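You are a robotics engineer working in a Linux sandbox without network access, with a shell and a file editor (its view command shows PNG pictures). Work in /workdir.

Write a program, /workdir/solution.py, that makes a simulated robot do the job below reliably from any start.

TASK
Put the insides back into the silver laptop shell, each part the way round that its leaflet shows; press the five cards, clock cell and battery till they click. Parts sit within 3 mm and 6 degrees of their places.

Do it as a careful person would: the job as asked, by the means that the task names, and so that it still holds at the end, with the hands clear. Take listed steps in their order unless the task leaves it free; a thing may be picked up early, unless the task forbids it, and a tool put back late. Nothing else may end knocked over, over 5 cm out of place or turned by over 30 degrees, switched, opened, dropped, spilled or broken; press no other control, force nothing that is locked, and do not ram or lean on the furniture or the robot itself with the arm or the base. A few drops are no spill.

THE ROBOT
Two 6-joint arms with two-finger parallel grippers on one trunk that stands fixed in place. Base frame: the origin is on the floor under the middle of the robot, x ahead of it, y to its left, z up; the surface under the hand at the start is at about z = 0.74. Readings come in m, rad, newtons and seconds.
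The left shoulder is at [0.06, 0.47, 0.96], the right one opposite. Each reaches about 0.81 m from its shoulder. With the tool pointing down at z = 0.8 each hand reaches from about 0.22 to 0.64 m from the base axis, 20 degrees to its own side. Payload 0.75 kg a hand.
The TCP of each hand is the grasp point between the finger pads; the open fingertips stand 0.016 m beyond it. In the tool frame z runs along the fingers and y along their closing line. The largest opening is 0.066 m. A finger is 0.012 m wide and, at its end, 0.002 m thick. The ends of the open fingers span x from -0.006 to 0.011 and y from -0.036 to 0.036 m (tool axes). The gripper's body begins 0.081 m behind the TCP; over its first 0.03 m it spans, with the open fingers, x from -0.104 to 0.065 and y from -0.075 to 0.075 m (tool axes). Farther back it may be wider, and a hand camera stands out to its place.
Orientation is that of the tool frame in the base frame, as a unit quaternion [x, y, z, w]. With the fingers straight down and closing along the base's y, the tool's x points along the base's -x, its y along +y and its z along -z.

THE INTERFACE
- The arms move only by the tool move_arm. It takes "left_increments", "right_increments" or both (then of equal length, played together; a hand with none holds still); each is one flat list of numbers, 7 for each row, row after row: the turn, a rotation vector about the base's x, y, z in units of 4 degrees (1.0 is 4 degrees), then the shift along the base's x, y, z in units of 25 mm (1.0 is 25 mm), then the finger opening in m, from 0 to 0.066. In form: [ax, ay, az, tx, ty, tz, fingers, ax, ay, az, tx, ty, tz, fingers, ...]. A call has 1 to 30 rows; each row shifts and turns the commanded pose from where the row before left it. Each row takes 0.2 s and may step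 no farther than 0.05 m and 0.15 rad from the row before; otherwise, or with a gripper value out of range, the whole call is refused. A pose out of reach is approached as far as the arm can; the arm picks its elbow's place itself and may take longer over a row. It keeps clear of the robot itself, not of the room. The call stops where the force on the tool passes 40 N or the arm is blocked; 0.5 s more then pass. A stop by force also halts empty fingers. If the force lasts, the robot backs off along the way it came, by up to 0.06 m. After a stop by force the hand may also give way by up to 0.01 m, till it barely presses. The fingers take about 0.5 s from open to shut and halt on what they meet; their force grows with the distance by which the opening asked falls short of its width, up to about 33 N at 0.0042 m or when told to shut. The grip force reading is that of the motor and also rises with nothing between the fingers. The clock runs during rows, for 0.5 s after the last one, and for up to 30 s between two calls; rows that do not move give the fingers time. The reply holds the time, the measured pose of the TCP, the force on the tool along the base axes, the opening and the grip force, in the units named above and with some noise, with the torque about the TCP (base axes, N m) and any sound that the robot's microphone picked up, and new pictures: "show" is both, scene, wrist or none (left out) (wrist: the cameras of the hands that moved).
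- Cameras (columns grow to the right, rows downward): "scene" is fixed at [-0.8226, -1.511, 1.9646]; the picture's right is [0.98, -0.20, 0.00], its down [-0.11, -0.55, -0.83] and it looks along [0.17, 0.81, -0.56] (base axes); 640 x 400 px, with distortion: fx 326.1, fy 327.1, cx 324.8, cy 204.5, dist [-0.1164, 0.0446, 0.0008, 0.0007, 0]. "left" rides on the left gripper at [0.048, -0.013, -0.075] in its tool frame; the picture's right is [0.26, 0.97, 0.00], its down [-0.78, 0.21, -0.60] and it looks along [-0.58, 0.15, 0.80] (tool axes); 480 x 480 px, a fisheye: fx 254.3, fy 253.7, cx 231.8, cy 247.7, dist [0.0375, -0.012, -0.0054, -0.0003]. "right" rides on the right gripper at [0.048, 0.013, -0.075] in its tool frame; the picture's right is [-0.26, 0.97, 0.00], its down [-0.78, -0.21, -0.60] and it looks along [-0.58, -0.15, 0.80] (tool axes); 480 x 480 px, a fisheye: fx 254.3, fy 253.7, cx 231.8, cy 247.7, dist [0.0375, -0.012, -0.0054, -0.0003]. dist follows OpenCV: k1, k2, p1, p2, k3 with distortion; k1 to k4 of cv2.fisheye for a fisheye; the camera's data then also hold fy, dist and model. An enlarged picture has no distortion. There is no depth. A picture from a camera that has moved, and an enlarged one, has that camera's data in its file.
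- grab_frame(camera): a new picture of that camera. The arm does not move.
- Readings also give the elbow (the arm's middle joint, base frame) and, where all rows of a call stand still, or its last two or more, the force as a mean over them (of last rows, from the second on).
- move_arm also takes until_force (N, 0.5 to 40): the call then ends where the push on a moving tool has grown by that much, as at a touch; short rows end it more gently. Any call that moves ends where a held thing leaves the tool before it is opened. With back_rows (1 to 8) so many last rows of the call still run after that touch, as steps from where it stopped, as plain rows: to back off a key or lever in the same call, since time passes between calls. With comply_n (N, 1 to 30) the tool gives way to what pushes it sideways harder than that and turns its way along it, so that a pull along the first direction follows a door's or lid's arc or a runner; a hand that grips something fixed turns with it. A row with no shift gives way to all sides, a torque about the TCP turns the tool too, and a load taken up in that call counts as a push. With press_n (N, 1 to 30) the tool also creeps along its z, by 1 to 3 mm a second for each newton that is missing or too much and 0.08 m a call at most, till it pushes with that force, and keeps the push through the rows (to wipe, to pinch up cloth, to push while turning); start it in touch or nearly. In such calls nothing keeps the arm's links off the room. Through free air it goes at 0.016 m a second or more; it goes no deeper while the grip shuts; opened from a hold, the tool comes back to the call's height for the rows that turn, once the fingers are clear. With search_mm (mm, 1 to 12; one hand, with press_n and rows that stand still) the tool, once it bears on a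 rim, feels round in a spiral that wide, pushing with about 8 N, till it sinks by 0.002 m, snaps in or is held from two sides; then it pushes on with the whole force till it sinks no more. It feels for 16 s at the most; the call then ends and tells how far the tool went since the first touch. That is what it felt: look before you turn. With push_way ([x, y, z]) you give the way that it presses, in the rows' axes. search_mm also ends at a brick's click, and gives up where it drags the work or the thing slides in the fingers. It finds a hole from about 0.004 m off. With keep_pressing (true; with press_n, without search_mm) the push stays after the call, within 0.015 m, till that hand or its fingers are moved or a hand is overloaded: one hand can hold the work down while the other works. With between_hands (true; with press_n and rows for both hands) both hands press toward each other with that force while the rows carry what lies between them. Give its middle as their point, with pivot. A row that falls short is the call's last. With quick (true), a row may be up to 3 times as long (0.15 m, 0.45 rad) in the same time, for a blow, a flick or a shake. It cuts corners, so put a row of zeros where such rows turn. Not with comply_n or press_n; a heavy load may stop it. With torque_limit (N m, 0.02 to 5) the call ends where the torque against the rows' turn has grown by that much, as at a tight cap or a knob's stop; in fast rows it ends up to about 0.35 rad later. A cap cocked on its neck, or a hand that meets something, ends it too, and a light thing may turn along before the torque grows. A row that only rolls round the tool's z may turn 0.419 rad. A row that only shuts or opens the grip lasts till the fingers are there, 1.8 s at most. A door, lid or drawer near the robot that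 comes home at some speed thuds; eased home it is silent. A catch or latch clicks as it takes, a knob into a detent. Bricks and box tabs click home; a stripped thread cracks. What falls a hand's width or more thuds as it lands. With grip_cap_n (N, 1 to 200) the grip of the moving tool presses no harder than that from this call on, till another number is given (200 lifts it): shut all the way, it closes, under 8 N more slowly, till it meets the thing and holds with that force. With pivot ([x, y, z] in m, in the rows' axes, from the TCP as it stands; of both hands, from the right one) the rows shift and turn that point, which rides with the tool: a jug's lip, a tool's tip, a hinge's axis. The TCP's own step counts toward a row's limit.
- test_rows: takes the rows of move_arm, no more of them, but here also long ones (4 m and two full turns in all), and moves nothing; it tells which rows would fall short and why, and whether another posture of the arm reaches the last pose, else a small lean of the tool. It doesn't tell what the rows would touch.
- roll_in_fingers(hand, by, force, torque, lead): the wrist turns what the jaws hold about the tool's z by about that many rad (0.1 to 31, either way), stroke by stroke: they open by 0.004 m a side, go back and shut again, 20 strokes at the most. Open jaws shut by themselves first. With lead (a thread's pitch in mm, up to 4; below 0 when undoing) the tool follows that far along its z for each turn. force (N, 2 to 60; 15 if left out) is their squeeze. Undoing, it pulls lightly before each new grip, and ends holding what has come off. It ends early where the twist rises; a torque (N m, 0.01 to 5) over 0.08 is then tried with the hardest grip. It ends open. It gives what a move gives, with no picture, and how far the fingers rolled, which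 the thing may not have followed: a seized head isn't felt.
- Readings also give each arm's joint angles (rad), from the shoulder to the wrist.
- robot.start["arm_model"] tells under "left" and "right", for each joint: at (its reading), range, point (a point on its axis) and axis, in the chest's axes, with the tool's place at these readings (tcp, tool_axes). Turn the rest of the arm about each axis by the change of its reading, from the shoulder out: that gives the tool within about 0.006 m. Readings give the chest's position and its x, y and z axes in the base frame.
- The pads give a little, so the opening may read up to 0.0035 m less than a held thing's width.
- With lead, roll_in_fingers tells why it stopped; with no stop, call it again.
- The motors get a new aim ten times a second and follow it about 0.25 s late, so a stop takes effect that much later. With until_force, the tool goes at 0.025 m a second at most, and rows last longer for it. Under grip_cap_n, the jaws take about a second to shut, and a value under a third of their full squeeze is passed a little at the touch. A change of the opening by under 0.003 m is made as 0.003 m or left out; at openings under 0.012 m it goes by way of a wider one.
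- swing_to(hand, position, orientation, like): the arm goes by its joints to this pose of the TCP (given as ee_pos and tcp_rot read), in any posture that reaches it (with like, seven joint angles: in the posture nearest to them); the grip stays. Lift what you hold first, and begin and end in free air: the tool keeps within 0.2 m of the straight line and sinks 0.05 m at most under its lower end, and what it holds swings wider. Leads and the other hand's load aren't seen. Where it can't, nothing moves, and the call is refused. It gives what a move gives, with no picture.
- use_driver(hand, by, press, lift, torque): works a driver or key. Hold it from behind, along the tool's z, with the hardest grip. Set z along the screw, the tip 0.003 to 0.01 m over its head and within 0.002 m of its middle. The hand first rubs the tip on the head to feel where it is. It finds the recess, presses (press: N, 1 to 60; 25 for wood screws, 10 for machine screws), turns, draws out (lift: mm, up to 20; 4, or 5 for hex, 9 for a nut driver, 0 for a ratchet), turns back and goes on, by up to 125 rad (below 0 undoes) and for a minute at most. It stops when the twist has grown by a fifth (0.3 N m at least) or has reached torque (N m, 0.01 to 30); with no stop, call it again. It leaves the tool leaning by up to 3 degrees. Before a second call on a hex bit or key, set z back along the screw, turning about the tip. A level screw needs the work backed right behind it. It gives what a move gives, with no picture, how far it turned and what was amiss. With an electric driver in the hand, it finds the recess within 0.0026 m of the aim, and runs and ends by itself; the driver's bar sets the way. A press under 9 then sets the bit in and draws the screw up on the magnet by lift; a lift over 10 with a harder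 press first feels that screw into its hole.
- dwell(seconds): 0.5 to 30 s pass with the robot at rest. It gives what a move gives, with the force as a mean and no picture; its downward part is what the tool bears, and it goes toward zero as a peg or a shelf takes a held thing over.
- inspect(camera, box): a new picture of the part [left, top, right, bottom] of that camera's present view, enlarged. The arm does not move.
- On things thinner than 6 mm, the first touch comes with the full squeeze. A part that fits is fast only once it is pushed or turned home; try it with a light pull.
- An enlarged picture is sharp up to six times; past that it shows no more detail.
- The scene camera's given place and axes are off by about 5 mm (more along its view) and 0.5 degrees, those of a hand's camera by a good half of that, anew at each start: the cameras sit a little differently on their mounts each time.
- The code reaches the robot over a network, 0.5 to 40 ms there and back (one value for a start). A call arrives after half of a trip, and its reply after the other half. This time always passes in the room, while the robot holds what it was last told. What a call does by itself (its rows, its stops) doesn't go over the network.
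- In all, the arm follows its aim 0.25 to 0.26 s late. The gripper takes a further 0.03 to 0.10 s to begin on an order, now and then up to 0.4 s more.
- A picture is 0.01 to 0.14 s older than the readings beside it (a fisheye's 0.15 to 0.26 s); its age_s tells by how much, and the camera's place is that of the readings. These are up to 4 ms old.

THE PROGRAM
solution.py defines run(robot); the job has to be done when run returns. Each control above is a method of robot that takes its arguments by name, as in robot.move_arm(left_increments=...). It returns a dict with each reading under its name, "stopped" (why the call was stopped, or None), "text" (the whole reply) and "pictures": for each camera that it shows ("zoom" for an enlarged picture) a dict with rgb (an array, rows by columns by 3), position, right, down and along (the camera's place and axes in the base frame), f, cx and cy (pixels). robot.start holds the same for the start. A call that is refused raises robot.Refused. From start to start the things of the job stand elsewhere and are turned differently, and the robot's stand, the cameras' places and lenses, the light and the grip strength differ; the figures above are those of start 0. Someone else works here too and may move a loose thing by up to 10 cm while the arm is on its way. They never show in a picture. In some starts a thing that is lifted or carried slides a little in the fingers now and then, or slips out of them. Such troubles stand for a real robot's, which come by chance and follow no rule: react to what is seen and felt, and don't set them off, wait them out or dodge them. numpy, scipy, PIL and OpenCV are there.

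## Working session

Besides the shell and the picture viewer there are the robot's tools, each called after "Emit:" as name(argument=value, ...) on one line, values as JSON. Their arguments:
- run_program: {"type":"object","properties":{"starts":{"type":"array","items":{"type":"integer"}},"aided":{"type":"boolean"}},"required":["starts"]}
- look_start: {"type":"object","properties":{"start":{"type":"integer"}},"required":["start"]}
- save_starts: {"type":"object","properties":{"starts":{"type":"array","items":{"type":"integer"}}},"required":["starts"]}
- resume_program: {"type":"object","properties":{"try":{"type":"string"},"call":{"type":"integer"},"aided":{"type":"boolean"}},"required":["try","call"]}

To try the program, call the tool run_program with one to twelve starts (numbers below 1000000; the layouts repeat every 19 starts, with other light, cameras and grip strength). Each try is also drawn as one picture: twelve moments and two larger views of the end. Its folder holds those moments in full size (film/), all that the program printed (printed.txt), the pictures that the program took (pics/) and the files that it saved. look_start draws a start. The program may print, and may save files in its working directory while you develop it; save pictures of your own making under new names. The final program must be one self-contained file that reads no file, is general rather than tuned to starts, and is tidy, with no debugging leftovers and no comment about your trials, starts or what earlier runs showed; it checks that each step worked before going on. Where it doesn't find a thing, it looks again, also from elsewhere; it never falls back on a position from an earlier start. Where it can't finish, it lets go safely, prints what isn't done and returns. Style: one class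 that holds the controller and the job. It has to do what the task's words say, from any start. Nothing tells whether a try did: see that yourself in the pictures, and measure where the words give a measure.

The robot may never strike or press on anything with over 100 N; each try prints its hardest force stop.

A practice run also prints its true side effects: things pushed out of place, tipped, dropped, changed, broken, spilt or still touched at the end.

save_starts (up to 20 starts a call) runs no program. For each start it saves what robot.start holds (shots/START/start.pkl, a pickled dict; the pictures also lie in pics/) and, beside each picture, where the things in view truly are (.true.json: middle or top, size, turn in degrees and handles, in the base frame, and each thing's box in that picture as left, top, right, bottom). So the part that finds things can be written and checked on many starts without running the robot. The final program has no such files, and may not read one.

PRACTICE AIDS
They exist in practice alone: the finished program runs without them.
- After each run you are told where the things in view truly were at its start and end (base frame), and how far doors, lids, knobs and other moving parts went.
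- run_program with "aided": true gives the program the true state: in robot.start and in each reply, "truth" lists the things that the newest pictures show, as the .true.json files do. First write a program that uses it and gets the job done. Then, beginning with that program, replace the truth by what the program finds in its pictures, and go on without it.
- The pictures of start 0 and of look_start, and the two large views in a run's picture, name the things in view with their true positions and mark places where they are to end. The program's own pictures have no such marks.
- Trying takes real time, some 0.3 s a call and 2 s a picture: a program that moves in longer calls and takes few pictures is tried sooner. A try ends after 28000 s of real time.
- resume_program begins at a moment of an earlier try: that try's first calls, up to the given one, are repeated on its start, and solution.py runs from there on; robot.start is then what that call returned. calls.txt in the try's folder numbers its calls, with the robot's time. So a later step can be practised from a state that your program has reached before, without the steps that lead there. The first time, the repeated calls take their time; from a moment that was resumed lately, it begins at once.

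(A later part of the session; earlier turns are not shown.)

```bash
cd /workdir; cat src/c_vision.py
```

```text
# Seeing. A view is an undistorted picture with its camera's pose; its fourth channel tells what is not hidden.

def project(view, points):
    local = apply(inverse(view.camera), points)
    return local[..., :2] / np.maximum(local[..., 2:], 1e-4) * view.focal + view.centre


def sample(image, pixels):
    pixels = np.clip(pixels, -9, 9999).astype(np.float32)
    return cv2.remap(image, pixels[..., 0], pixels[..., 1], cv2.INTER_LINEAR)


def tones(rgb):
    return np.log(np.asarray(rgb, np.float32) + 14)


def daylight(image, before):
    """How far the tones of the mat lie from its own colour; `before` where too little of it shows."""
    red, green, blue = np.moveaxis(image[::3, ::3, :3], 2, 0)
    mat = (blue - red > .25) & (green - red > .12) & (green > 4.3)
    return np.median(image[::3, ::3, :3][mat], 0) - tones(COLOURS['mat']) if mat.mean() > .15 else before


def make_view(picture, camera, light):
    image = np.dstack([tones(picture['rgb']), np.ones(picture['rgb'].shape[:2], np.float32)])
    return SimpleNamespace(image=image, camera=camera, focal=picture['f'], centre=np.array([picture['cx'], picture['cy']]),
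                           light=daylight(image, light))


def hide(view, bodies):
    """The view with convex bodies, given by their corners, marked as hiding what lies behind them."""
    mask = np.ones(view.image.shape[:2], np.uint8)
    for body in bodies:
        depth = apply(inverse(view.camera), body)[:, 2:] - .015
        ahead = depth[:, 0] > 0
        if ahead.any():
            cuts = body[ahead, None] + (body[~ahead] - body[ahead, None]) * depth[ahead, None] / (depth[ahead, None] - depth[~ahead])
            outline = project(view, np.vstack([body[ahead], cuts.reshape(-1, 3)]))
            cv2.fillConvexPoly(mask, cv2.convexHull(np.int32(np.clip(outline, -3e4, 3e4))), 0)
    image = view.image.copy()
    image[..., 3] *= mask
    return SimpleNamespace(**{**vars(view), 'image': image})


def cast(eye, points):
    """Where the rays from the eye through the points meet the plane z = 0."""
    return eye[:2] + (points[..., :2] - eye[:2]) * eye[2] / np.maximum(eye[2] - points[..., 2:], 1e-3)


def paint(solids, eye, origin, size, step):
    """The face seen at each cell of the plane z = 0: 2 i + 1 on top of solid i, 2 i + 2 on its side, else 0."""
    faces = np.zeros(np.ceil(size[::-1] / step).astype(int) + 1, np.int16)
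    levels = sorted({z for solid in solids for z in (solid.low, solid.high)})

    def fill(points, face):
        outline = np.rint((cast(eye, points) - origin) / step * 8).astype(np.int32)
        cv2.fillConvexPoly(faces, cv2.convexHull(outline), face, shift=3)

    for below, above in zip(levels[:1] + levels, levels):
        for index, solid in enumerate(solids):
            if solid.low <= below < above <= solid.high:
                fill(np.vstack([level(solid, below), level(solid, above)]), 2 * index + 2)
        for index, solid in enumerate(solids):
            if solid.high == above:
                fill(level(solid, above), 2 * index + 1)
    return faces


def edges(solids):
    """Start, end and solid of all level edges, and whether each is an upper one."""
    rings = [(index, level(solid, z), z == solid.high) for index, solid in enumerate(solids) for z in dict.fromkeys((solid.high, solid.low))]
    return (np.vstack([ring for _, ring, _ in rings]), np.vstack([np.roll(ring, -1, 0) for _, ring, _ in rings]),
            np.concatenate([[index] * len(ring) for index, ring, _ in rings]),
            np.concatenate([[upper] * len(ring) for _, ring, upper in rings]))


PROFILE = 4


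def match_edges(solids, place, view, step, reach):
    """For points on the visible edges: how well the picture agrees at each shift across the edge, in steps."""
    start, end, owner, upper = edges(solids)
    length = norm(end - start)
    ends = np.cumsum(length)
    at = np.arange(step, ends[-1], np.clip(ends[-1] / 1200, 2 * step, 7 * step))
    edge = np.searchsorted(ends, at)
    share = 1 - (ends[edge] - at) / length[edge]
    points = start[edge] + (end - start)[edge] * share[:, None]
    normals = np.cross(unit(end - start), UP)[edge]
    eye = apply(inverse(place), view.camera[:3, 3])
    keep = sample(view.image[..., 3], project(view, apply(place, points))[None])[0] > .99
    keep &= (upper[edge] | (((eye - points) * normals).sum(1) > 0)) & (norm(eye - points) < 2.5 * (eye[2] - points[:, 2]))
    if keep.sum() < 8:
        return None
    edge, share, points, normals = edge[keep], share[keep], points[keep], normals[keep]
    spots = cast(eye, points)
    origin = spots.min(0) - (PROFILE + 3) * step
    faces = paint(solids, eye, origin, np.ptp(spots, axis=0) + (2 * PROFILE + 6) * step, step / 3)
    fine = np.arange(-3 * PROFILE - 3, 3 * PROFILE + 4)
    cells = np.rint((spots - origin)[:, None] * 3 / step + fine[:, None] * normals[:, None, :2]).astype(int)
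    faces = faces[cells[..., 1], cells[..., 0]]
    keep = (faces[:, 3 * PROFILE + 1] - 1) // 2 == owner[edge]
    if keep.sum() < 8:
        return None
    edge, share, points, normals, spots, faces = (values[keep] for values in (edge, share, points, normals, spots, faces))

    pixel = np.median(norm(eye - points)) / view.focal
    image = cv2.GaussianBlur(view.image, (0, 0), max(.5, .7 * step / pixel))
    shifts = np.arange(-reach - PROFILE, reach + PROFILE + 1)
    line = np.c_[spots, np.zeros(len(spots))][:, None] + shifts[:, None] * normals[:, None] * step
    real = np.mean([sample(image, project(view, apply(place, line + np.cross(normals, UP)[:, None] * step * side)))
                    for side in (-1, 0, 1)], 0)
    palette = tones([(0, 0, 0)] + [np.multiply(COLOURS[solid.colour], shade) for solid in solids for shade in (1, .45)])
    drawn = palette[faces]
    tops = faces[:, 3:-3:3] % 2 == 1
    light = np.median((real[:, reach:-reach, :3] - drawn[:, 3:-3:3])[tops], 0) if tops.any() else np.zeros(3)
    tint = light - view.light - np.mean(light - view.light)
    drawn += light - tint * max(0, 1 - .12 / (norm(tint) + 1e-6))
    mirrors = np.array([False] + [solid.colour == 'metal' for solid in solids for _ in SIDES])[faces]
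    sheen = palette[faces] + (np.median(real[:, :reach + 2, :3].mean(2), 1)[:, None] - palette[faces].mean(2))[..., None]
    drawn = np.where(mirrors[..., None], sheen, drawn)
    drawn = np.where(((faces == 0) | mirrors & (faces % 2 == 0))[..., None], real[:, -3:, :3].mean(1)[:, None], drawn)
    drawn = gaussian_filter1d(drawn, 2.6, axis=1)[:, 3:-3:3]

    taper = np.hanning(2 * PROFILE + 2)[1:-1]
    expected = np.diff(drawn, axis=1)
    found = sliding_window_view(np.diff(real[..., :3], axis=1), 2 * PROFILE, axis=1)
    contrast = np.einsum('ntc,ntc,t->n', expected, expected, taper)[:, None]
    energy = np.einsum('nkct,nkct,t->nk', found, found, taper)
    scores = np.einsum('ntc,nkct,t->nk', expected, found, taper) / np.sqrt((contrast + 1e-6) * (energy + .03 * contrast + 4e-4))
    clear = sliding_window_view(real[..., 3], 2 * PROFILE + 1, axis=1)[..., 1:-1].min(2) > .95
    keep = clear[:, reach] & (contrast[:, 0] > np.where(mirrors.any(1), .003, .012))
    depth = eye[2] - points[:, 2:]
    pull = (normals + UP * ((points - eye) * normals).sum(1)[:, None] / depth) * eye[2] / depth / step
    return SimpleNamespace(scores=(scores * clear)[keep], rows=np.c_[pull, np.cross(points, pull)][keep], owner=owner[edge][keep],
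                           edge=edge[keep], share=share[keep], points=points[keep]) if keep.sum() >= 8 else None


def pick_peaks(scores, expected, spread):
    """The best shift near the expected one in each row of scores, and its score."""
    reach, rows = scores.shape[1] // 2, np.arange(len(scores))
    before, middle, after = scores[:, :-2], scores[:, 1:-1], scores[:, 2:]
    shifts = np.arange(1 - reach, reach) + np.clip((after - before) / np.maximum(4 * middle - 2 * before - 2 * after, 1e-6), -.5, .5)
    peaks = np.where((middle >= before) & (middle > after), np.maximum(middle, 0), 0)
    best = np.argmax(peaks ** 3 / (1 + ((shifts - expected[:, None]) / spread) ** 2), 1)
    return shifts[rows, best], peaks[rows, best]


def best_slide(scores, rows, doubt):
    """The shift and turn in the plane, out of a lattice of them, that brings the most edges into agreement."""
    reach = scores.shape[1] // 2
    span = np.minimum(reach / np.maximum(np.percentile(np.abs(rows), 90, axis=0), 1e-9), 2.5 * doubt)
    lattice = np.mgrid[-1:1:13j, -1:1:13j, 0:1, 0:1, 0:1, -1:1:9j].reshape(6, -1).T * span
    shifts = np.clip(np.rint(lattice @ rows.T).astype(int), -reach - 1, reach + 1)
    gains = np.pad(np.maximum(scores, 0) ** 3, ((0, 0), (1, 1)))
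    return lattice[np.argmax(gains[np.arange(len(rows)), shifts + reach + 1].sum(1) - np.square(lattice / doubt).sum(1) / 2)]


def fit(solids, guess, views, doubt, error=4 * MM):
    """Fits a shape's pose to its edges in the views. `doubt` is the guess's spread along and about its own axes."""
    finest = max(.2 * MM, min(1.25 * apply(inverse(guess), view.camera[:3, 3])[2] / view.focal for view in views))
    coarsest = max(error / 8, finest)
    steps = np.geomspace(coarsest, finest, int(np.log(coarsest / finest) / np.log(2.2) + 1.9))
    place, prior = guess, np.diag(1 / np.square(doubt))
    for stage, step in enumerate([coarsest, *steps[1:], finest]):
        matches = [match for view in views for match in [match_edges(solids, place, view, step, 6 if stage else 10)] if match]
        if not matches:
            return SimpleNamespace(pose=guess, quality=0, count=0, information=np.zeros((6, 6)))
        scores, rows, owner = (np.concatenate([getattr(match, key) for match in matches]) for key in ('scores', 'rows', 'owner'))
        back = difference(inverse(place) @ guess, np.eye(4))
        change = np.zeros(6) if stage else best_slide(scores, rows, np.array(doubt))
        for spread in (3, 3, 2, 2, 1.5, 1, .8, .8):
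            shifts, peaks = pick_peaks(scores, rows @ change, spread)
            weights = np.clip(2 * peaks - .7, 0, 1) / (1 + ((shifts - rows @ change) / spread) ** 2) ** 2 / (2 + len(rows) / 100)
            information = rows.T * weights @ rows
            change = np.linalg.solve(information + prior, rows.T * weights @ shifts + prior @ back)
        place = place @ nudged(np.eye(4), change)
    agrees = (peaks > .55) & (np.abs(shifts - rows @ change) < 1.8)
    weights = 1 / np.sqrt(np.bincount(owner)[owner] + 4)
    return SimpleNamespace(pose=place, quality=agrees @ weights / weights.sum(), count=agrees.sum(), information=information)


def refit(solids, guess, views, doubt, error=4 * MM):
    """A fit that, as long as it comes out poor, is begun anew from beside the guess."""
    best = fit(solids, guess, views, doubt, error)
    score = 1.45 * best.quality * best.count
    for x, y in ((1, 0), (-1, 0), (0, 1), (0, -1)):
        if best.quality < .75:
            again = fit(solids, guess @ flat(.7 * error * x, .7 * error * y, 0), views, doubt, error / 2)
            if again.quality * again.count > score:
                best, score = again, again.quality * again.count
    return best


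def doubts(kind, shift, height, tilt, yaw):
    """The spread of a guess. The round cell shows no turn, and a plate on edge shows little of its height and tilt."""
    if 'upright' in kind:
        shift, height, tilt = shift + .002, height / 5, tilt / 5
    return [shift, shift, height, tilt, tilt, .001 if 'cell' in kind else yaw]


def rectified(view, place, xs, ys):
    """The view on a grid in a plane."""
    scale = view.focal / norm(view.camera[:3, 3] - place[:3, 3])
    image = cv2.GaussianBlur(view.image, (0, 0), max(.3, .45 * (xs[1] - xs[0]) * scale))
    return sample(image, project(view, apply(place, np.dstack([*np.meshgrid(xs, ys), np.zeros((len(ys), len(xs)))]))))


def marking(view, solid, place):
    """How sharply the tones on top of a solid change."""
    xs, ys = (np.arange(-.8 * half, .8 * half, .25 * MM) for half in solid.outline.max(0))
    image = rectified(view, place @ flat(0, 0, solid.high), xs, ys)
    seen = (cv2.erode(image[..., 3], np.ones((9, 9))) > .99) & (np.hypot(*np.meshgrid(xs / xs[0], ys / ys[0])) < 1)
    return np.percentile(np.abs(image[..., 1] - cv2.GaussianBlur(image[..., 1], (0, 0), 3))[seen], 98) if seen.any() else 0


def face_up(view, found):
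    return found.quality > .55 and marking(view, SHAPES[found.kind][0], found.pose) > (.04 if found.kind == 'cell' else .12)


def handedness(view, place):
    """How much more a hinge looks like the right one than like the left one, in standard deviations."""
    view = hide(view, [apply(place, corners([solid])) for solid in SHAPES['hinge'][1:]])
    image = rectified(view, place @ flat(0, 0, .002), MM * np.arange(-15, 16), MM * np.arange(-17, 18))
    seen = cv2.erode(np.float32(image[..., 3] > .99), np.ones((3, 3)))
    fine, coarse = (cv2.GaussianBlur(image[..., 1] * seen, (0, 0), size) / (cv2.GaussianBlur(seen, (0, 0), size) + 1e-6)
                    for size in (.7, 2.5))
    pattern = np.vstack([-MOTTLING[::-1, ::-1], np.zeros((7, 15)), MOTTLING]) * seen[1::2, 1::2]
    return (np.tanh((fine - coarse) / .015)[1::2, 1::2] * pattern).sum() / (np.linalg.norm(pattern) + 1e-6)


SHINY = ('silver', 'steel', 'metal', 'chrome', 'brass', 'black', 'soot')
HUES = np.float32([[1 / 3, 1, 0], [1 / 3, -1, -1], [1 / 3, 0, 1]])


def survey(view, centre, half, step):
    """The hues on a level square round a point, the light taken from the mat."""
    image = rectified(view, pose(centre), *[np.arange(-half, half, step)] * 2)
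    return SimpleNamespace(hues=np.float16(np.moveaxis((image[..., :3] - view.light) @ HUES, 2, 0), order='C'), seen=image[..., 3] > .99,
                           known=np.zeros(image.shape[:2], np.float16), origin=centre - (half, half, 0), step=step)


def likeness(plan, name):
    """How much each cell of a survey is like a colour or, without a name, like the background."""
    known = np.float32(plan.known)
    if not name:
        return np.max([likeness(plan, 'mat'), likeness(plan, 'pink'), known], 0)
    hue = tones(COLOURS[name]) @ HUES
    spread = np.float32([.3 if name in SHINY else .22, *(.06 + .12 * norm(hue[1:])) * np.array([1, 1.3])])
    like = plan.seen / (1 + np.square((plan.hues - hue[:, None, None]) / spread[:, None, None]).sum(0) / 5) ** 2
    return np.where(known > 0, like * np.clip(.25 + 3 * (like - known), .25, 1), like)


def discount(plan, eye, things):
    """Makes what a survey shows of known things count as background."""
    solids = join(moved(thing.solids, flat(0, 0, -plan.origin[2]) @ thing.pose) for thing in things)
    cells = len(plan.seen)
    faces = paint(solids, eye - UP * plan.origin[2], plan.origin[:2], np.full(2, cells * plan.step), plan.step)[:cells, :cells]
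    colours = np.array([-1] + [list(COLOURS).index(solid.colour) for solid in solids for _ in SIDES])[faces]
    for index, name in enumerate(COLOURS):
        if index in colours:
            like = likeness(SimpleNamespace(hues=plan.hues, seen=plan.seen, known=0), name)
            plan.known = np.maximum(plan.known, np.float16(like * cv2.dilate(np.uint8(colours == index), np.ones((5, 5)))))


@cache
def stencils(kind, step):
    """For each turn of a shape and each of its colours: plus where the colour should be, minus round about."""
    solids = SHAPES[kind]
    radius = norm(corners(solids)[:, :2]).max()
    cells = 2 * int(radius / step + 4.5) + 1
    middle = (4 * cells - 1) / 2
    faces = paint(solids, UP * 99, np.full(2, -middle * step / 4), np.full(2, cells * step), step / 4)[:4 * cells, :4 * cells]
    names = np.array([''] + [solid.colour for solid in solids for _ in SIDES])[faces]
    around = cv2.dilate(np.uint8(faces > 0), np.ones((25, 25))) > 0
    areas = {name: around & (names == name) for name in sorted(set(names.flat)) if (names == name).sum() > 16 * 14}
    shares = np.sqrt([area.sum() for area in areas.values()])
    weights = np.dstack([area / area.sum() - .7 * (around & ~area) / (around & ~area).sum() for area in areas.values()])
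    weights = 16 * weights.astype(np.float32)
    yaws = np.linspace(0, 360, 4 * int(radius / step * .7 + 1), endpoint=False)
    turned = (cv2.warpAffine(weights, cv2.getRotationMatrix2D((middle, middle), -yaw, 1), weights.shape[:2]) for yaw in yaws)
    turned = [cv2.split(cv2.resize(stencil, (cells, cells), interpolation=cv2.INTER_AREA)) for stencil in turned]
    return list(areas), shares / shares.sum(), np.radians(yaws), turned


def summits(scores, count, radius):
    """The highest scores that lie apart from each other, with their columns and rows."""
    for _ in range(count):
        row, column = np.unravel_index(scores.argmax(), scores.shape)
        yield scores[row, column], column, row
        cv2.circle(scores, (int(column), int(row)), int(radius), -1, -1)


def search(kind, plan, count=2):
    """The places in a survey that look most like a kind of thing, as (score, x, y, yaw)."""
    radius = norm(corners(SHAPES[kind])[:, :2]).max()
    shrink = max(1, int(np.sqrt(radius * .7 * MM) / 2.2 / plan.step + .5))
    step = plan.step * shrink
    names, shares, yaws, turned = stencils(kind, round(step, 5))
    size = len(plan.seen) // shrink
    layers = [likeness(plan, name)[:size * shrink, :size * shrink] for name in names]
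    layers = [np.pad(cv2.resize(layer, (size, size), interpolation=cv2.INTER_AREA), len(turned[0][0]) // 2) for layer in layers]
    scores = np.float32([sum(share * np.log(.08 + np.maximum(cv2.matchTemplate(layer, stencil, cv2.TM_CCORR), 0))
                             for layer, stencil, share in zip(layers, stencil_set, shares)) for stencil_set in turned])
    return [(score, *plan.origin[:2] + np.array([column, row]) * step + (step - plan.step) / 2, yaws[scores[:, row, column].argmax()])
            for score, column, row in summits(np.exp(scores.max(0)), count, .7 * radius / step)]


def circles(view, centre, half, count=2):
    """The same for the cell, which mirrors the room and is known by its round outline alone."""
    step = .7 * MM
    line = np.arange(-half, half, step)
    image = rectified(view, pose(centre), line, line)
    dx, dy = (np.int16(100 * cv2.Sobel(image[..., :3].mean(2), -1, *order)) for order in ((1, 0), (0, 1)))
    lines = (cv2.Canny(dx, dy, 10, 20, L2gradient=True) > 0) & (cv2.erode(image[..., 3], np.ones((5, 5))) > .99)
    y, x = np.mgrid[-18:19, -18:19] * step
    ring = np.clip(2 - np.abs(np.hypot(x, y) - .01) / (.65 * MM), 0, 1) / 100
    scores = sum(cv2.filter2D(np.float32(lines * wave(2 * np.arctan2(dy, dx))), -1, ring * wave(2 * np.arctan2(y, x)))
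                 for wave in (np.cos, np.sin))
    return [(score, centre[0] + line[column], centre[1] + line[row], 0.) for score, column, row in summits(scores, count, 12)]
```

```bash
cd /workdir; cat src/m_motion.py src/n_look.py
```

```text
WIDEST = .066
TABLE = .74
TIP = pose((.003, 0, .0165))
LENS = {'left': np.array([.045, -.013, -.0915]), 'right': np.array([.045, .013, -.0915])}
LANDMARKS = MM * np.array([(-115, 80, 8), (110, 85, 8), (-115, -25, 8), (135, -90, 8), (55, -80, 8), (45, 45, 8), (-80, -95, 8)])
POSTURES = (0, 5), (0, -20), (0, 42), (70, 18), (140, -8), (-70, 30), (-140, -8), (0, 30), (35, 42)
ERROR_SPREAD = np.r_[np.tile([.02, .01, .01, .04, .04, .04, .003, .003, .003, .006, .006, .006], 2), .1, .1, .001, .0002, .0002, .2]
SWEEP = (.29, .13), (.48, .11), (.67, .11), (.67, .32), (.48, .32), (.29, .32), (.29, .53), (.48, .53), (.67, .53)
# Points of the gripper that have to keep before the face of the robot's stand, or above its top and the arms' bases on it.
BULK = MM * np.array([*product((-105, 55), (-20, 20), (-110, -134, -158)), *product((-24, 21), (-65, 65), (-35, -78, -121))])
STAND, STAND_TOP, BASE_TOP = .181, .845, .891
TUCKED = .3, 1.85, 0, 1
PARKED = {hand: pose((.3, SHOULDER[hand][1], .93), tool_axes(0)) for hand in HANDS}


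class LaptopAssembler:
    """Puts the parts back into the laptop. A step that does not work out raises a RuntimeError and is tried anew."""

    def __init__(self, robot):
        self.robot = robot
        self.reading = robot.start
        self.troubles = RuntimeError, ValueError, cv2.error, robot.Refused
        self.offsets = {hand: np.zeros(6) for hand in HANDS}
        self.mount = {hand: np.eye(4) for hand in HANDS}
        self.optics = {hand: (picture['f'], (picture['cx'], picture['cy']), self.lens(hand, picture))
                       for hand in HANDS for picture in [robot.start['pictures'][hand]]}
        self.table = TABLE
        self.shell = SimpleNamespace(kind='shell', solids=SHAPES['shell'], pose=None)
        self.parts = []
        for kind, base, x, y, z, yaw in STEPS:
            base = next(thing for thing in (self.shell, *self.parts) if thing.kind == base)
            self.parts.append(SimpleNamespace(kind=kind, solids=SHAPES[kind], pose=None, base=base, placed=False, clicked=False,
                                              trouble='its turn did not come', lying=None, shunned=[], misses=0,
                                              home=flat(x * MM, y * MM, z * MM, yaw * DEG)))
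        self.clutter = []
        self.mat = None
        self.bare = []
        self.barred = []
        self.tried_berths = []
        self.dropped = set()
        self.clicks = 0
        self.held = {hand: None for hand in HANDS}
        self.light = {hand: 0 for hand in HANDS}
        self.blur = {hand: 5 * MM for hand in HANDS}
        self.opening = {hand: WIDEST for hand in HANDS}
        self.aim = {hand: self.joints(hand) + slack(hand, self.joints(hand))[0] for hand in HANDS}

    # Moving. All poses are those of the point between the fingertips.

    def joints(self, hand):
        rough = np.array(self.reading[hand + '_joint angles'])[[0, 1, 3, 4, 5, 6]] * MIRROR[hand]
        tool = pose(self.reading[hand + '_ee_pos'], Rotation.from_quat(self.reading[hand + '_tcp_rot']).as_matrix())
        fine = backward(hand, tool, rough)
        return fine if np.abs(fine - rough).max() < .03 else rough

    def tip(self, hand):
        return forward(hand, self.joints(hand) + self.offsets[hand])[0] @ TIP

    def solve(self, hand, tip, near=None):
        return backward(hand, tip @ inverse(TIP), near) - self.offsets[hand]

    def line(self, hand, goals, pace, start=None, near=None):
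        """Joint angles along straight lines through the goals, one set for each row."""
        start, path = (self.tip(hand), [self.joints(hand)]) if start is None else (start, [near])
        for goal in goals:
            step = difference(goal, start)
            count = int(max(norm(step[:3]) / pace, norm(step[3:]) / min(.11, 10 * pace))) + 1
            for share in np.arange(1, count + 1) / count:
                path.append(self.solve(hand, nudged(start, step * share), path[-1]))
                if np.isnan(path[-1]).any():
                    raise RuntimeError('out of reach')
            start = goal
        return path[1:]

    def play(self, hand, path, push=None, opening=None, wait=0, free=True, **options):
        """Follows joint angles, aiming ahead by the joints' sag and friction and by the force to push with."""
        if opening is not None:
            self.opening[hand] = float(np.clip(opening, 0, WIDEST))
        start = before = self.joints(hand)
        sense, aims = np.zeros(6), []
        for q, force in zip(path, np.broadcast_to(np.zeros(3) if push is None else push, (len(path), 3))):
            sense = np.clip(sense + (q - before) / .0007, -1, 1)
            sag, band = slack(hand, q)
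            aims.append(q + sag + band * sense + force @ forward(hand, q)[1][:3] / STIFFNESS)
            before = q
        stopped = self.send(hand, aims + [aims[-1] if aims else self.aim[hand]] * wait, options)
        q = self.joints(hand)
        sag, band = slack(hand, q)
        if free and not stopped:
            slid = (q - start) * sense > .0015
            lead = self.aim[hand] - q - sag
            self.aim[hand] = self.aim[hand] + .7 * (np.where(slid, band * sense, np.clip(lead, -band, band)) - lead)
        return stopped

    def send(self, hand, aims, options):
        rows, before = [], forward(hand, self.aim[hand])[0]
        for aim in aims:
            after = forward(hand, aim)[0]
            step = difference(after, before)
            count = int(max(norm(step[:3]) / .048, norm(step[3:]) / .145)) + 1
            rows += [[*step[3:] / count / (4 * DEG), *step[:3] / count / .025, self.opening[hand]]] * count
            before = after
        for first in range(0, len(rows), 30):
            increments = [float(value) for row in rows[first:first + 30] for value in row]
            self.reading = self.robot.move_arm(**{hand + '_increments': increments}, **options)
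            self.clicks += any(sound in self.reading['text'] for sound in ('snap', 'click'))
            if self.reading['stopped']:
                self.aim[hand] = self.joints(hand)
                if self.held[hand] and 'left the tool' in self.reading['stopped']:
                    self.lose(hand)
                return self.reading['stopped']
        self.aim[hand] = aims[-1]

    def move(self, hand, *goals, pace=.02, **options):
        return self.play(hand, self.line(hand, goals, pace), **options)

    def steering(self, hand, goal):
        """What the held part, or else the fingertips, lack to a goal in x, y, z and turn, and the joint steps for each of these.
        The shoulder does the upright part, and the wrist, which has the least friction, the rest."""
        place = self.tip(hand) @ self.held[hand].place if self.held[hand] else self.tip(hand)
        tool, jacobian = forward(hand, self.joints(hand) + self.offsets[hand])
        jacobian[:3] += np.cross(jacobian[3:].T, (place - tool)[:3, 3]).T
        steps, rows = np.eye(6)[:, [1, 3, 4, 5]], [0, 1, 2, 5]
        return difference(goal, place)[rows], steps @ np.linalg.inv((jacobian @ steps)[rows])

    def bearing(self, hand):
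        """The upward force that the shoulder feels, its own friction included."""
        force = np.array(self.reading.get(hand + '_mean force', self.reading[hand + '_ft_force']))
        lever = apply(self.tip(hand), (0, 0, -HAND)) - SHOULDER[hand]
        return force[2] - lever[2] * (force[:2] @ lever[:2]) / (lever[:2] @ lever[:2])

    def hover(self, hand, tip):
        """Comes down slowly to a pose; gives the bearing beyond which the hand can be taken to touch something."""
        self.move(hand, tip, pace=.004, wait=2)
        heavy = self.held[hand] and HANDLING[self.held[hand].part.kind].squeeze > 50
        return np.clip(self.bearing(hand), 0 if heavy else 2.2, 4) + 2.5

    def lower(self, hand, goal, stop, rim, touch):
        """Lets the hand down to a height over a goal, or till it touches, and gives the height reached.
        It is lined up with the goal by the time that it passes the height of a rim."""
        patience = 5
        for _ in range(40):
            miss, steps = self.steering(hand, goal)
            height = -miss[2]
            if height < stop + .4 * MM or self.bearing(hand) > touch:
                break
            sink = min(height - stop, max(1.1 * MM, (height - (rim if height > rim - 1.5 * MM else max(stop, 0))) / 2))
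            sink = min(sink, 3 * MM) if self.held[hand] else sink
            if height < rim - 1.5 * MM and self.held[hand]:
                miss *= 0
            elif patience and rim < height < rim + 2.5 * MM and norm(miss[:2]) + .02 * abs(miss[3]) > .45 * MM:
                sink, patience = 0, patience - 1
            self.send(hand, [self.aim[hand] + steps @ (miss * (.7, .7, 0, .7) - (0, 0, sink, 0))] * 3, {})
            if "robot's body" in self.reading['text']:
                self.barred.append(self.tip(hand))
                raise RuntimeError('the arm would meet the robot')
        return height

    def hop(self, hand, goal, rise):
        """Lifts the hand a little and leaves it ready to come down toward a goal."""
        miss, steps = self.steering(hand, goal)
        aim = self.aim[hand] + steps @ (miss * (1, 1, 0, 1) + (0, 0, rise, 0))
        over = aim + steps[:, 2] * 1.5 * MM - 2 * slack(hand, self.joints(hand))[1] * (0, 1, 0, 0, 0, 0)
        self.send(hand, [over, over, (over + aim) / 2, aim, aim, aim], {})

    def headroom(self, hand, tips):
        """How far the gripper keeps from the robot's own stand, as a share of a safe distance."""
        x, y, z = np.moveaxis(apply(tips, BULK), -1, 0)
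        top = np.where(np.abs(y - SHOULDER[hand][1]) < .06, BASE_TOP, STAND_TOP)
        return np.minimum(np.maximum((x - STAND) / .02, (z - top) / .04).min(-1), 1)

    def allowed(self, hand, tips, margin=.02):
        """Whether the arm reaches poses with its gripper clear of the table and of the robot's own stand."""
        free = self.headroom(hand, tips) > 0
        for tip in self.barred:
            free &= (norm((tips - tip)[..., :3, 3]) > .04) | (norm(norm((tips - tip)[..., :3, :3])) > .3)
        lowest = (tips[..., 2, :3] @ BODY.T).min(-1) + tips[..., 2, 3]
        return free & (lowest > self.table + .022) & (leeway(self.solve(hand, tips)) > margin)

    def ceiling(self, points, reach):
        """A height that is safely above all that lies within reach of some points."""
        tops = [apply(thing.pose, corners(thing.solids))[:, 2].max() for thing in self.things(*self.clutter)
                if norm(points[..., :2] - thing.pose[:2, 3]).min() < reach]
        top = max(tops, default=self.table)
        return top + np.clip(.6 * (top - self.table), .018, .035)

    def bulk(self, hand, tips):
        """Points of a hand and of its load at some poses."""
        hold = self.held[hand]
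        load = [apply(hold.place, corners(hold.part.solids))] if hold else []
        return apply(tips, np.vstack([gripper(self.opening[hand]), *load]))

    def brushes(self, hand, tips):
        """Whether a hand or its load would come near the leaflet at some poses."""
        return clearance(self.bulk(hand, tips), [thing for thing in self.clutter if thing.kind == 'leaflet']) < .012

    def raised(self, hand, tip, height):
        """A pose with the hand and its load above a height, drawn in as far as the arm's reach needs."""
        rise = max(0, height - self.bulk(hand, tip)[:, 2].min())
        inward = unit((SHOULDER[hand] - tip[:3, 3]) * (1, 1, 0))
        for back in np.arange(0, .15, .005):
            goal = shifted(tip, UP * rise + inward * back)
            if leeway(self.solve(hand, goal)) > -.01:
                return goal
        return tip

    def arc(self, hand, start, goal, first, height):
        """Joint angles along a straight line above a height, with the wrist turning the way that its joints allow."""
        last = self.solve(hand, goal)
        if np.isnan(last).any():
            raise RuntimeError('out of reach')
        count = int(max(norm(goal[:3, 3] - start[:3, 3]) / .035, np.abs(last - first).max() / .12)) + 1
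        path = []
        for share in np.arange(1, count + 1) / count:
            q = first + share * (last - first)
            axes = forward(hand, q + self.offsets[hand])[0][:3, :3]
            straight = self.solve(hand, self.raised(hand, pose(start[:3, 3] + share * (goal - start)[:3, 3], axes), height), q)
            path.append(straight if leeway(straight) > -.01 else q)
        return path

    def crossing(self, hand, start, goal, first, height):
        """An arc or, where the leaflet stands in its way, three of them by way of poses with the arm drawn in."""
        path = self.arc(hand, start, goal, first, height)
        if self.brushes(hand, np.array([forward(hand, q + self.offsets[hand])[0] @ TIP for q in path])).any():
            stops = [self.raised(hand, forward(hand, np.r_[q[0], TUCKED, q[5]])[0] @ TIP, height) for q in (first, path[-1])]
            path = [first]
            for before, after in pairwise([start, *stops, goal]):
                path += self.arc(hand, before, after, path[-1], height)
        return path

    def travel(self, hand, goal, **options):
        """Takes a hand to a pose, above everything on the table and with the other hand out of the way."""
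        other = HANDS[hand == 'left']
        if norm(self.tip(other)[:2, 3] - goal[:2, 3]) < .36 and norm(self.tip(other)[:3, 3] - PARKED[other][:3, 3]) > .05:
            self.travel(other, PARKED[other])
        start = self.tip(hand)
        step = difference(goal, start)
        if norm(step[:2]) < .012 and norm(step[3:]) < .15:
            return self.move(hand, goal, **options)
        hold = self.held[hand]
        reach = .12 + (norm(corners(hold.part.solids)).max() if hold else .08)
        height = max(self.table + (.042 if hold else .075), self.ceiling(np.linspace(start[:2, 3], goal[:2, 3], 20), reach))
        first, last = (self.raised(hand, tip, height) for tip in (start, goal))
        path = self.line(hand, [first, first], .015) if first[2, 3] > start[2, 3] else []
        path += self.crossing(hand, first, last, path[-1] if path else self.joints(hand), height)
        path += self.line(hand, [last, goal], .015, last, path[-1]) if last[2, 3] > goal[2, 3] else []
        if self.play(hand, path, **options):
            raise RuntimeError('the %s arm was stopped on its way' % hand)

    # Looking.

    def lens(self, hand, picture):
        """The pose of a picture's camera relative to the fingertips, before calibration."""
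        axes = np.transpose([picture['right'], picture['down'], picture['along']])
        return pose(LENS[hand], forward(hand, self.joints(hand))[0][:3, :3].T @ axes)

    def snapshot(self, hand, point, size):
        """An enlarged view round a point from where the hand is now."""
        (focal, centre, lens), tip = self.optics[hand], self.tip(hand)
        ray = apply(inverse(tip @ self.mount[hand] @ lens), point)
        half = np.clip(focal * np.arctan(size / 2 / norm(ray)), 45, 200)
        middle = centre + unit(ray[:2]) * focal * np.arctan2(norm(ray[:2]), ray[2])
        middle = np.clip(middle, half, 480 - half)
        picture = self.robot.inspect(camera=hand, box=[int(edge) for edge in (*(middle - half), *(middle + half))])['pictures']['zoom']
        joints, given = self.joints(hand), self.lens(hand, picture)
        view = make_view(picture, tip @ self.mount[hand] @ given, self.light[hand])
        vars(view).update(hand=hand, joints=joints, given=given, point=point, size=size)
        self.light[hand] = view.light
        return hide(view, fingers(tip, self.reading[hand + '_finger_gap'], self.blur[hand]))

    def look(self, point, size, hands=HANDS, distance=.12, wish=None, tilt=.15):
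        """Moves a hand's camera over a point and takes a view. `wish` is a heading, from straight out, and a lean."""
        options, floor = [], max(self.table + .058, self.ceiling(point, .16) - .015)
        for hand in hands:
            outward = np.arctan2(*(point - SHOULDER[hand])[1::-1])
            wished = tool_axes(outward + wish[0] * DEG, wish[1] * DEG) if wish else None
            for heading in outward + np.radians([0, 35, -35, 70, -70, 105, -105, 140, -140]):
                for lean in np.radians([-20, -8, 5, 18, 30, 42]):
                    axes = tool_axes(heading, lean)
                    ray = axes @ (-np.sin(tilt), 0, np.cos(tilt))
                    tip = point - axes @ LENS[hand] - ray * max(distance, size * .9)
                    tip = pose(tip + ray / ray[2] * max(0, floor - tip[2]), axes)
                    if self.allowed(hand, tip, .05) and not self.brushes(hand, tip[None])[0]:
                        travel = norm(self.solve(hand, tip) - self.joints(hand))
                        options.append((norm(turn_vector(axes @ wished.T)) if wish else np.arccos(-ray[2]) + .1 * travel, hand, tip))
        if not options:
            raise RuntimeError('no place to look from')
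        _, hand, tip = min(options, key=lambda option: option[0])
        self.travel(hand, tip, wait=3, opening=WIDEST)
        return self.snapshot(hand, point, size)

    def find_shell(self, hand):
        """A first view of the whole shell, and the shell's pose in it."""
        for x, y in ((.39, .04), (.45, -.1), (.45, .18), (.3, 0)):
            point = np.array([x, y, self.table + .006])
            view = self.look(point, .42, [hand], tilt=.1)
            fits = [fit(SHAPES['shell'], flat(x, y, self.table, yaw + half), [view], [.02] * 3 + [.06] * 3, .025)
                    for _, x, y, yaw in search('shell', survey(view, point, .33, .003), 3) for half in (0, np.pi)]
            best = max(fits, key=lambda found: found.quality * found.count)
            if best.quality > .65 and best.count > 120:
                return view, best
        raise RuntimeError('the shell was not found')

    def calibrate(self):
        """Finds the shell, the joints' offsets and the cameras' mounts from views of the shell in many postures."""
        sightings, errors = [], np.zeros(30)
        for hand in HANDS:
            sightings.append(self.find_shell(hand))
            origin = self.shell.pose if hand != HANDS[0] else flat(*sightings[0][1].pose[:2, 3], TABLE, yaw_of(sightings[0][1].pose))
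            errors = self.adjust(sightings, errors * (np.arange(30) < 24), origin)
            marks = apply(self.shell.pose, LANDMARKS)
            marks = marks[np.argsort(norm(marks - SHOULDER[hand]))]
            for mark, wish in zip(marks[[1, 0, 2, 3, 0, 1, 0, 4, 2]], POSTURES):
                view = self.look(mark, .16, [hand], wish=wish)
                found = fit(SHAPES['shell'], self.shell.pose, [view], [.005] * 3 + [.02] * 3, 3 * MM + 2.5 * self.blur[hand])
                if found.quality > .65 and found.count > 80:
                    sightings.append((view, found))
                    errors = self.adjust(sightings, errors, origin)
                    self.blur[hand] = max(.5 * MM, .65 * self.blur[hand])
            if self.blur[hand] > .6 * MM:
                raise RuntimeError('the %s arm could not be calibrated' % hand)

    def adjust(self, sightings, errors, origin):
        """Solves for both arms' joint offsets and camera mounts and for the shell's shift from `origin`."""
        measured = []
        for view, found in sightings:
            camera = inverse(found.pose) @ view.camera
            focus = pose(camera[:3, 3] - camera[:3, 2] * camera[2, 3] / camera[2, 2])
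            lever = np.eye(6)
            lever[:3, 3:] = np.cross(focus[:3, 3], np.eye(3))
            spread = lever @ np.linalg.inv(found.information + np.eye(6)) @ lever.T + np.diag([.3 * MM] * 3 + [.0015] * 3) ** 2
            measured.append((view, inverse(camera) @ focus, inverse(focus), np.linalg.inv(np.linalg.cholesky(spread))))

        def unpack(values, hand):
            first, place = 12 * HANDS.index(hand), pose(LENS[hand])
            return values[first:first + 6], nudged(place, values[first + 6:first + 12]) @ inverse(place)

        def misses(values):
            arms, shell = {hand: unpack(values, hand) for hand in HANDS}, inverse(nudged(origin, values[24:]))
            return np.concatenate([values / ERROR_SPREAD] + [
                weight @ difference(back @ shell @ forward(view.hand, view.joints + arms[view.hand][0])[0] @ TIP
                                    @ arms[view.hand][1] @ view.given @ focus, np.eye(4))
                for view, focus, back, weight in measured])

        errors = least_squares(misses, errors, loss='soft_l1', f_scale=2, x_scale=.001, ftol=1e-4).x
        for hand in HANDS:
            self.offsets[hand], self.mount[hand] = unpack(errors, hand)
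        self.shell.pose = nudged(origin, errors[24:])
        self.table = self.shell.pose[2, 3]
        return errors
```

```bash
cd /workdir; cat src/o_find.py src/p_plan.py src/z_job.py
```

```text
    # Finding the parts.

    def things(self, *without):
        """Everything that is known to lie on the table."""
        without = [*without, *(hold.part for hold in self.held.values() if hold)]
        return [thing for thing in (self.shell, *self.parts, *self.clutter)
                if thing.pose is not None and all(thing is not other for other in without)]

    def assembly(self, base, without=None):
        """A thing and all the parts that it holds."""
        return [base] + join(self.assembly(part, without) for part in self.parts
                             if part.base is base and part.placed and part is not without)

    def masked(self, views, part, *others):
        """The views without what stands higher than a part, and without the brackets that could be taken for its edges."""
        top = self.middle(part)[2] + MM
        bodies = [apply(thing.pose, corners([solid])) for thing in self.things(part, *others, *self.clutter)
                  for solid in thing.solids[thing.kind in ('shell', 'board'):]
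                  if thing.pose[2, 3] + solid.high > top or thing is self.shell and solid.colour == part.solids[0].colour]
        return [hide(view, bodies) for view in views]

    def recognise(self, kind, guess, views, error, method=fit):
        """The best fit of a kind of part near a guess, whichever way round it lies."""
        uneven = clearance(apply(guess, corners(SHAPES[kind]))[None] - UP * .03, [self.shell, *self.clutter])[0] < .003
        doubt, fits = doubts(kind, error, .004, .1 if kind == 'pipe' or uneven and FALLEN.get(kind, kind) in self.dropped else .03, .1), []
        for name in [name for name in FALLEN if FALLEN[name] == FALLEN.get(kind)] or [kind]:
            length, width, _ = np.ptp(corners(SHAPES[name]), axis=0)
            alike = name in EQUAL_TURNS or name in FALLEN or 'upright' in name
            for yaw in range(0, 180 if alike else 360, 90 if abs(length - width) < .0045 and 'cell' not in name else 180):
                fits.append(method(SHAPES[name], guess @ flat(0, 0, 0, yaw * DEG), views, doubt, error))
                fits[-1].kind = name
        return max(fits, key=lambda found: found.quality + .02 * (found is fits[0]))

    def spot(self, part, views):
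        """Seeks a part in wide views, passing over the places where other parts are known to be.
        The cell is too small there for its pose to be fitted."""
        tiny, error = 'cell' in part.kind, .003 if part.kind in FALLEN else .005
        candidates = [(*candidate, view) for view in views
                      for candidate in (circles(view, view.point, view.size / 2) if tiny else search(part.kind, view.plan))]
        alike = ['blower'] if tiny else PINCHES if part.kind in FALLEN else THIN if part.kind in THIN else [part.kind]
        others = [other for other in self.things(part) if other.kind in alike]
        tried, best, beyond = [other.pose[:2, 3] for other in others], None, .06 if part.pose is None else .14
        for score, x, y, yaw, view in sorted(candidates, key=lambda candidate: -candidate[0]):
            if score < .27 or best and score < best.score or len(tried) > len(others) + 5:
                break
            if any(norm(spot - (x, y)) < .02 for spot in tried) or cv2.pointPolygonTest(self.mat, (x, y), True) < -beyond:
                continue
            tried.append(np.array([x, y]))
            point, eye = np.array([x, y, view.point[2]]), view.camera[:3, 3]
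            near = sorted((other for other in views if np.abs(project(other, point) - 240).max() < 220),
                          key=lambda other: unit(point - other.camera[:3, 3])[2])[:3]
            under = self.surface(point, part)
            padded = part.kind in THIN and under > self.surface(point, part, *self.clutter)
            for z in (self.table + PEDESTAL, under) if padded else (under,):
                guess = flat(*(eye + (point - eye) * (eye[2] - z - part.solids[0].high) / (eye[2] - point[2]))[:2], z, yaw)
                found = SimpleNamespace(pose=guess, quality=1) if tiny else self.recognise(part.kind, guess, near, error)
                found.score = score * min(1, found.quality / .75)
                if found.quality > .45 and (not best or (found.score, found.quality) > (best.score, best.quality)):
                    best = found
        if best and best.score > (.7 if tiny else .27 if best.quality > .8 else .36):
            part.pose = best.pose
            return True
        return False

    def surface(self, point, *without):
        """The height of whatever lies under a point."""
        heights = self.table + np.arange(0, .03, .001)
        free = clearance(np.array([[(*point[:2], z)] for z in heights]), self.things(*without)) > 0
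        return heights[np.argmax(free)]

    def overview(self, x, y, size=.38):
        view = self.look(np.array([x, y, self.table + .008]), size, [HANDS[int(y < 0)]], tilt=0)
        view.plan = survey(view, view.point, size / 2, .001)
        discount(view.plan, view.camera[:3, 3], self.assembly(self.shell) + self.bare)
        return view

    def sweep(self):
        """Looks over the whole table and finds the parts that are not in their places."""
        views = [self.overview(x, y * side) for side in SIDES for x, y in SWEEP]
        self.chart(views)
        loose = [(part, part.pose) for part in self.parts if not part.placed and not part.lying]
        for part, _ in loose:
            part.pose = None
        for part, before in sorted(loose, key=lambda pair: -self.span(pair[0])):
            if not self.spot(part, views):
                part.pose = before
        return views

    def chart(self, views):
        """Finds the mat, the pink pads and the leaflet."""
        step, origin = .004, np.array([.1, -.8])
        shares, total = np.zeros((2, 400, 400)), np.full((400, 400), 1e-9)
        for view in views:
            plan = survey(view, np.array([.9, 0, self.table]), .8, step)
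            ground = np.dstack([*np.meshgrid(*(origin[:, None] + np.arange(400) * step)), np.full((400, 400), self.table)])
            weight = plan.seen * unit(ground - view.camera[:3, 3])[..., 2] ** 16
            shares += weight * [likeness(plan, 'mat'), likeness(plan, 'pink')]
            total += weight

        def patches(mask, size):
            mask = cv2.morphologyEx(np.uint8(mask), cv2.MORPH_OPEN, np.ones((size, size)))
            outlines = cv2.findContours(mask, cv2.RETR_EXTERNAL, cv2.CHAIN_APPROX_SIMPLE)[0]
            return [origin + outline[:, 0] * step for outline in outlines if cv2.contourArea(outline) > 200]

        def thing(kind, outline, slabs):
            outline = cv2.convexHull(np.float32(outline))[:, 0] / MM
            solids = join(prism(outline + (back, 0), 0, high, 'white') for back, high in slabs)
            return SimpleNamespace(kind=kind, solids=solids, pose=flat(0, 0, self.table))

        mat, pink = shares / total > .35
        self.mat = cv2.convexHull(np.float32(np.vstack(patches(mat, 7))))
        self.bare = [SimpleNamespace(solids=box(500, side * 200, 800, 400, 0, 0, 'slate'), pose=flat(0, edge, self.table))
                     for side, edge in zip(SIDES, (self.mat[..., 1].min(), self.mat[..., 1].max()))]
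        inside = cv2.fillConvexPoly(np.zeros((400, 400), np.uint8), np.int32((self.mat - origin) / step), 1) > 0
        pink = cv2.morphologyEx(np.uint8(pink & inside), cv2.MORPH_CLOSE, np.ones((5, 5))) > 0
        high = PEDESTAL / MM if all(part.placed for part in self.parts if part.kind in THIN) else 5.5
        self.clutter = [thing('pad', cv2.boxPoints(cv2.minAreaRect(np.float32(outline))), [(0, high)]) for outline in patches(pink, 3)]
        self.clutter += [thing('leaflet', outline, [(.3 * high - 12, high) for high in range(40, 360, 40)])
                         for outline in patches(inside & ~mat & ~pink & (total > 1e-6), 17) if outline[:, 0].min() > .6]

    # Planning.

    def strain(self, hand, tips, blind=False):
        """How awkward poses are for an arm and for its camera; infinite where it cannot take them."""
        above = flat(0, 0, .03) @ tips
        spare = np.minimum(leeway(self.solve(hand, tips)), leeway(self.solve(hand, above)) + .05)
        slant = np.arccos(tips[..., 2, :3] @ unit(LENS[hand]))
        cost = .08 / np.maximum(spare, .01) + np.square(np.maximum(0, slant / DEG - 40) / 15) + 5 * np.square(1 - self.headroom(hand, tips))
        return np.where((spare > .05) & (blind | (slant < 63 * DEG)) & self.allowed(hand, tips), cost, np.inf)

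    def crowding(self, part, place, options):
        """The cost of each grip on a part at a place, from the room that the fingers have there."""
        room = clearance(apply(place, options.points), self.things(part))
        return np.where(room > .1 * MM, .8 * MM / (np.maximum(room, 0) + .5 * MM), np.inf)

    def strains(self, places, options):
        """The strain by place, hand and grip."""
        return np.stack([self.strain(hand, places[..., None, :, :] @ options.tips, options.rough) for hand in HANDS], -2)

    def efforts(self, part, place, options):
        return self.strains(place, options) + self.crowding(part, place, options)

    def giving(self, part, home, options):
        """The cost by hand and grip of putting a part in its place. A fallen one is to be tipped over instead, which takes
        a grip that leans far back, best at the end that goes up; the jack always goes over toward its own x."""
        if part.kind not in FALLEN:
            return self.efforts(part, part.base.pose @ home, options)
        back = options.tips[:, :3, 0]
        able = (back[:, 2] > .38) & ((back[:, 0] < -.5) | (FALLEN[part.kind] != 'jack'))
        return np.tile(np.where(able, 7 - 12 * back[:, 2] + 40 * (back * options.tips[:, :3, 3]).sum(1), np.inf), (2, 1))

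    def free_places(self, part):
        """Poses where a part could be put down for a while, on the mat or on the shell's floor."""
        spots = [(x, y, 0) for x in np.arange(-.45, .46, .03) for y in np.arange(-.33, .34, .03) if abs(x) > .2 or abs(y) > .14]
        spots += [(x, y, .004) for x in np.arange(-.16, .17, .02) for y in np.arange(-.093, .1, .0155)]
        spots = [spot for spot in spots for x, y, _ in [apply(self.shell.pose, spot)]
                 if .245 < x < .68 and cv2.pointPolygonTest(self.mat, (x, y), True) > .045]
        places = self.shell.pose @ np.array([flat(*spot, yaw * DEG) for spot in spots for yaw in range(0, 360, 30)])
        points = apply(places, footprint(part.solids, max(.008, norm(corners(part.solids)).max() / 5))) - UP * .02
        fittings = SimpleNamespace(solids=self.shell.solids[1:], pose=self.shell.pose)
        free = clearance(points, [fittings, *self.things(part, self.shell)]) > .007
        return places[free & ((np.repeat(np.array(spots)[:, 2], 12) > 0) | (clearance(points, [self.shell]) > .007))]

    def tow_path(self, part, place):
        return np.array([nudged(part.pose, difference(place, part.pose) * share) for share in np.linspace(.1, 1, 7)])

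    def tow_places(self, part):
        """Poses that a part can be dragged to in a straight line, giving a wide berth to the hinges, which topple easily."""
        paths = np.array([self.tow_path(part, nudged(part.pose, (x, y, 0, 0, 0, yaw * DEG))) for x in np.arange(-.14, .03, .02)
                          for y in np.arange(-.24, .25, .03) for yaw in range(-60, 61, 15)])
        points = apply(paths, footprint(part.solids, .02)) - UP * .02
        wide = clearance(points, [other for other in self.loose(part) if other.kind == 'hinge'], .025)
        return paths[(clearance(points, self.things(part)).min(1) > .006) & (wide.min(1) >= wide[:, 0]), -1]

    def route(self, part, options, taking, away=None):
        """The cheapest next leg of a part's way: a hand, a grip, and the place to put it down at (None for its own).
        With `away` it is only to be put aside, far from that point."""
        rough, homes = options.rough[0], [part.home @ flat(0, 0, 0, yaw * DEG) for yaw in EQUAL_TURNS.get(part.kind, [0])]
        thin = FALLEN.get(part.kind, part.kind) in THIN
        aside, towed, detour = rough or away is not None, rough and part.kind in TOWING, 6 if thin else 3
        costs = taking + np.array([self.giving(part, home, options) for home in homes]) + (np.inf if aside else 0)
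        turned, hand, grip = np.unravel_index(costs.argmin(), costs.shape)
        best = SimpleNamespace(cost=costs.min(), hand=HANDS[hand], grip=grip, relay=None, home=homes[turned])
        places = [] if best.cost < detour + 2 else self.tow_places(part) if towed else self.free_places(part)
        if away is not None:
            places = places[(norm(places[:, :3, 3] - away) > .27) & (places[:, 2, 3] < self.table + .002)]
        if len(places):
            later = grips(part.kind)
            giving = np.min([self.giving(part, home, later) for home in homes], 0)
            giving = np.minimum(giving, 8 if aside and np.isfinite(giving).any() else np.inf) + later.costs
            hopes = np.concatenate([(self.strains(some, options) + taking).min((1, 2)) + (self.strains(some, later) + giving).min((1, 2))
                                    for some in np.array_split(places, len(places) // 40 + 1)])
            for count, index in enumerate(np.argsort(hopes)[:300]):
                if hopes[index] + detour >= best.cost or count > 20 and best.relay is not None:
                    break
                place = places[index]
                costs = taking + self.efforts(part, shifted(place, UP * 1.5 * MM * thin), options)
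                for midway in self.tow_path(part, place) if towed else ():
                    costs = costs + self.efforts(part, midway, options) / 100
                cost = costs.min() + (self.efforts(part, place, later) + giving).min() + detour
                if cost < best.cost:
                    hand, grip = np.unravel_index(costs.argmin(), costs.shape)
                    best = SimpleNamespace(cost=cost, hand=HANDS[hand], grip=grip, relay=place)
        best.tip, best.width, best.rough, best.towed = options.tips[best.grip], options.widths[best.grip], rough, towed
        return best

    def plan(self, part, away=None):
        """How to take a part and where to, if at all. One that cannot be pinched well is first brought nearer with a rough grip."""
        for rough in (False, True):
            options = grips(part.kind, rough)
            taking = self.efforts(part, part.pose, options) + options.costs
            taking += sum(2.5 * np.exp(-np.square(options.tips - tip).sum((1, 2)) / .2) for tip in part.shunned)
            keep = np.flatnonzero(np.isfinite(taking).any(0))
            if len(keep):
                options = SimpleNamespace(**{key: values[keep] for key, values in vars(options).items()})
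                leg = self.route(part, options, taking[:, keep], away)
                if np.isfinite(leg.cost):
                    return leg

    # The job.

    def done(self, part):
        return part.placed and (part.clicked or part.kind not in CLICKING)

    def due(self, part, last):
        """Whether the parts that go under one are in. The tall hinges wait for all others, except in the last round."""
        if part.kind == 'hinge':
            return last or all(self.done(other) for other in self.parts if other.kind != 'hinge')
        return all(other.placed for other in self.parts if other.kind in UNDER.get(part.kind, []))

    def let_go(self):
        """Puts down whatever is held, where it was taken from, and lifts the hands."""
        for hand in HANDS:
            with suppress(*self.troubles):
                if self.held[hand]:
                    self.put_down(hand, self.held[hand].part.pose)
            with suppress(*self.troubles):
                if self.held[hand]:
                    self.release(hand)
                elif self.tip(hand)[2, 3] < self.table + .04:
                    self.withdraw(hand)

    def recover(self, part):
        """After a setback: frees the hands and looks how things stand."""
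        self.let_go()
        with suppress(*self.troubles):
            home = (part.base.pose @ part.home)[:3, 3]
            self.follow_shell((self.shell.pose[:3, 3] + 2 * home) / 3)
            if part.pose is not None and not part.lying and norm(part.pose[:2, 3] - home[:2]) < .008:
                self.inspect(part)

    def work_on(self, part):
        """Goes on with one part until it is done or has had too many setbacks."""
        attempts, patience = (32, 8) if part.kind in PLATES or part.lying else (14, 6)
        setbacks = presses = 0
        for _ in range(attempts):
            try:
                if part.placed and presses < 2:
                    presses += 1
                    self.press(part)
                else:
                    part.trouble, presses = 'it would not go into its place', 0
                    self.clear_place(part)
                    self.pair_off(part)
                    self.locate(part)
                    (self.coax if part.kind in PLATES else self.fetch)(part)
            except self.troubles as trouble:
                part.trouble, setbacks = str(trouble), setbacks + 1
                self.recover(part)
            if self.done(part) or setbacks >= patience or part.pose is None:
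                return

    def review(self):
        """Looks again at the parts that are neither latched nor covered."""
        for part in self.parts:
            if part.placed and part.kind not in (*CLICKING, *sum(UNDER.values(), [])):
                part.trouble = 'it has not stayed in its place'
                with suppress(*self.troubles):
                    self.inspect(part)

    def assemble(self):
        self.calibrate()
        for last in (False, False, True):
            self.sweep()
            for part in self.parts:
                if not self.done(part) and self.due(part, last):
                    if part.kind == 'caddy':
                        self.sweep()
                    if part.kind == 'hinge' and not any(other.placed for other in self.parts if other.kind == 'hinge'):
                        self.review()
                    self.work_on(part)
            if all(self.due(part, last) for part in self.parts):
                self.review()
            if all(map(self.done, self.parts)):
                break

    def run(self):
        try:
            self.assemble()
        except self.troubles as trouble:
            print('The work broke off: %s.' % trouble)
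        self.let_go()
        for hand in HANDS:
            with suppress(*self.troubles):
                self.travel(hand, PARKED[hand], opening=WIDEST)
        for part in self.parts:
            if not self.done(part):
                print('Not done: the %s (%s).' % (part.kind, part.trouble))


def run(robot):
    LaptopAssembler(robot).run()
```

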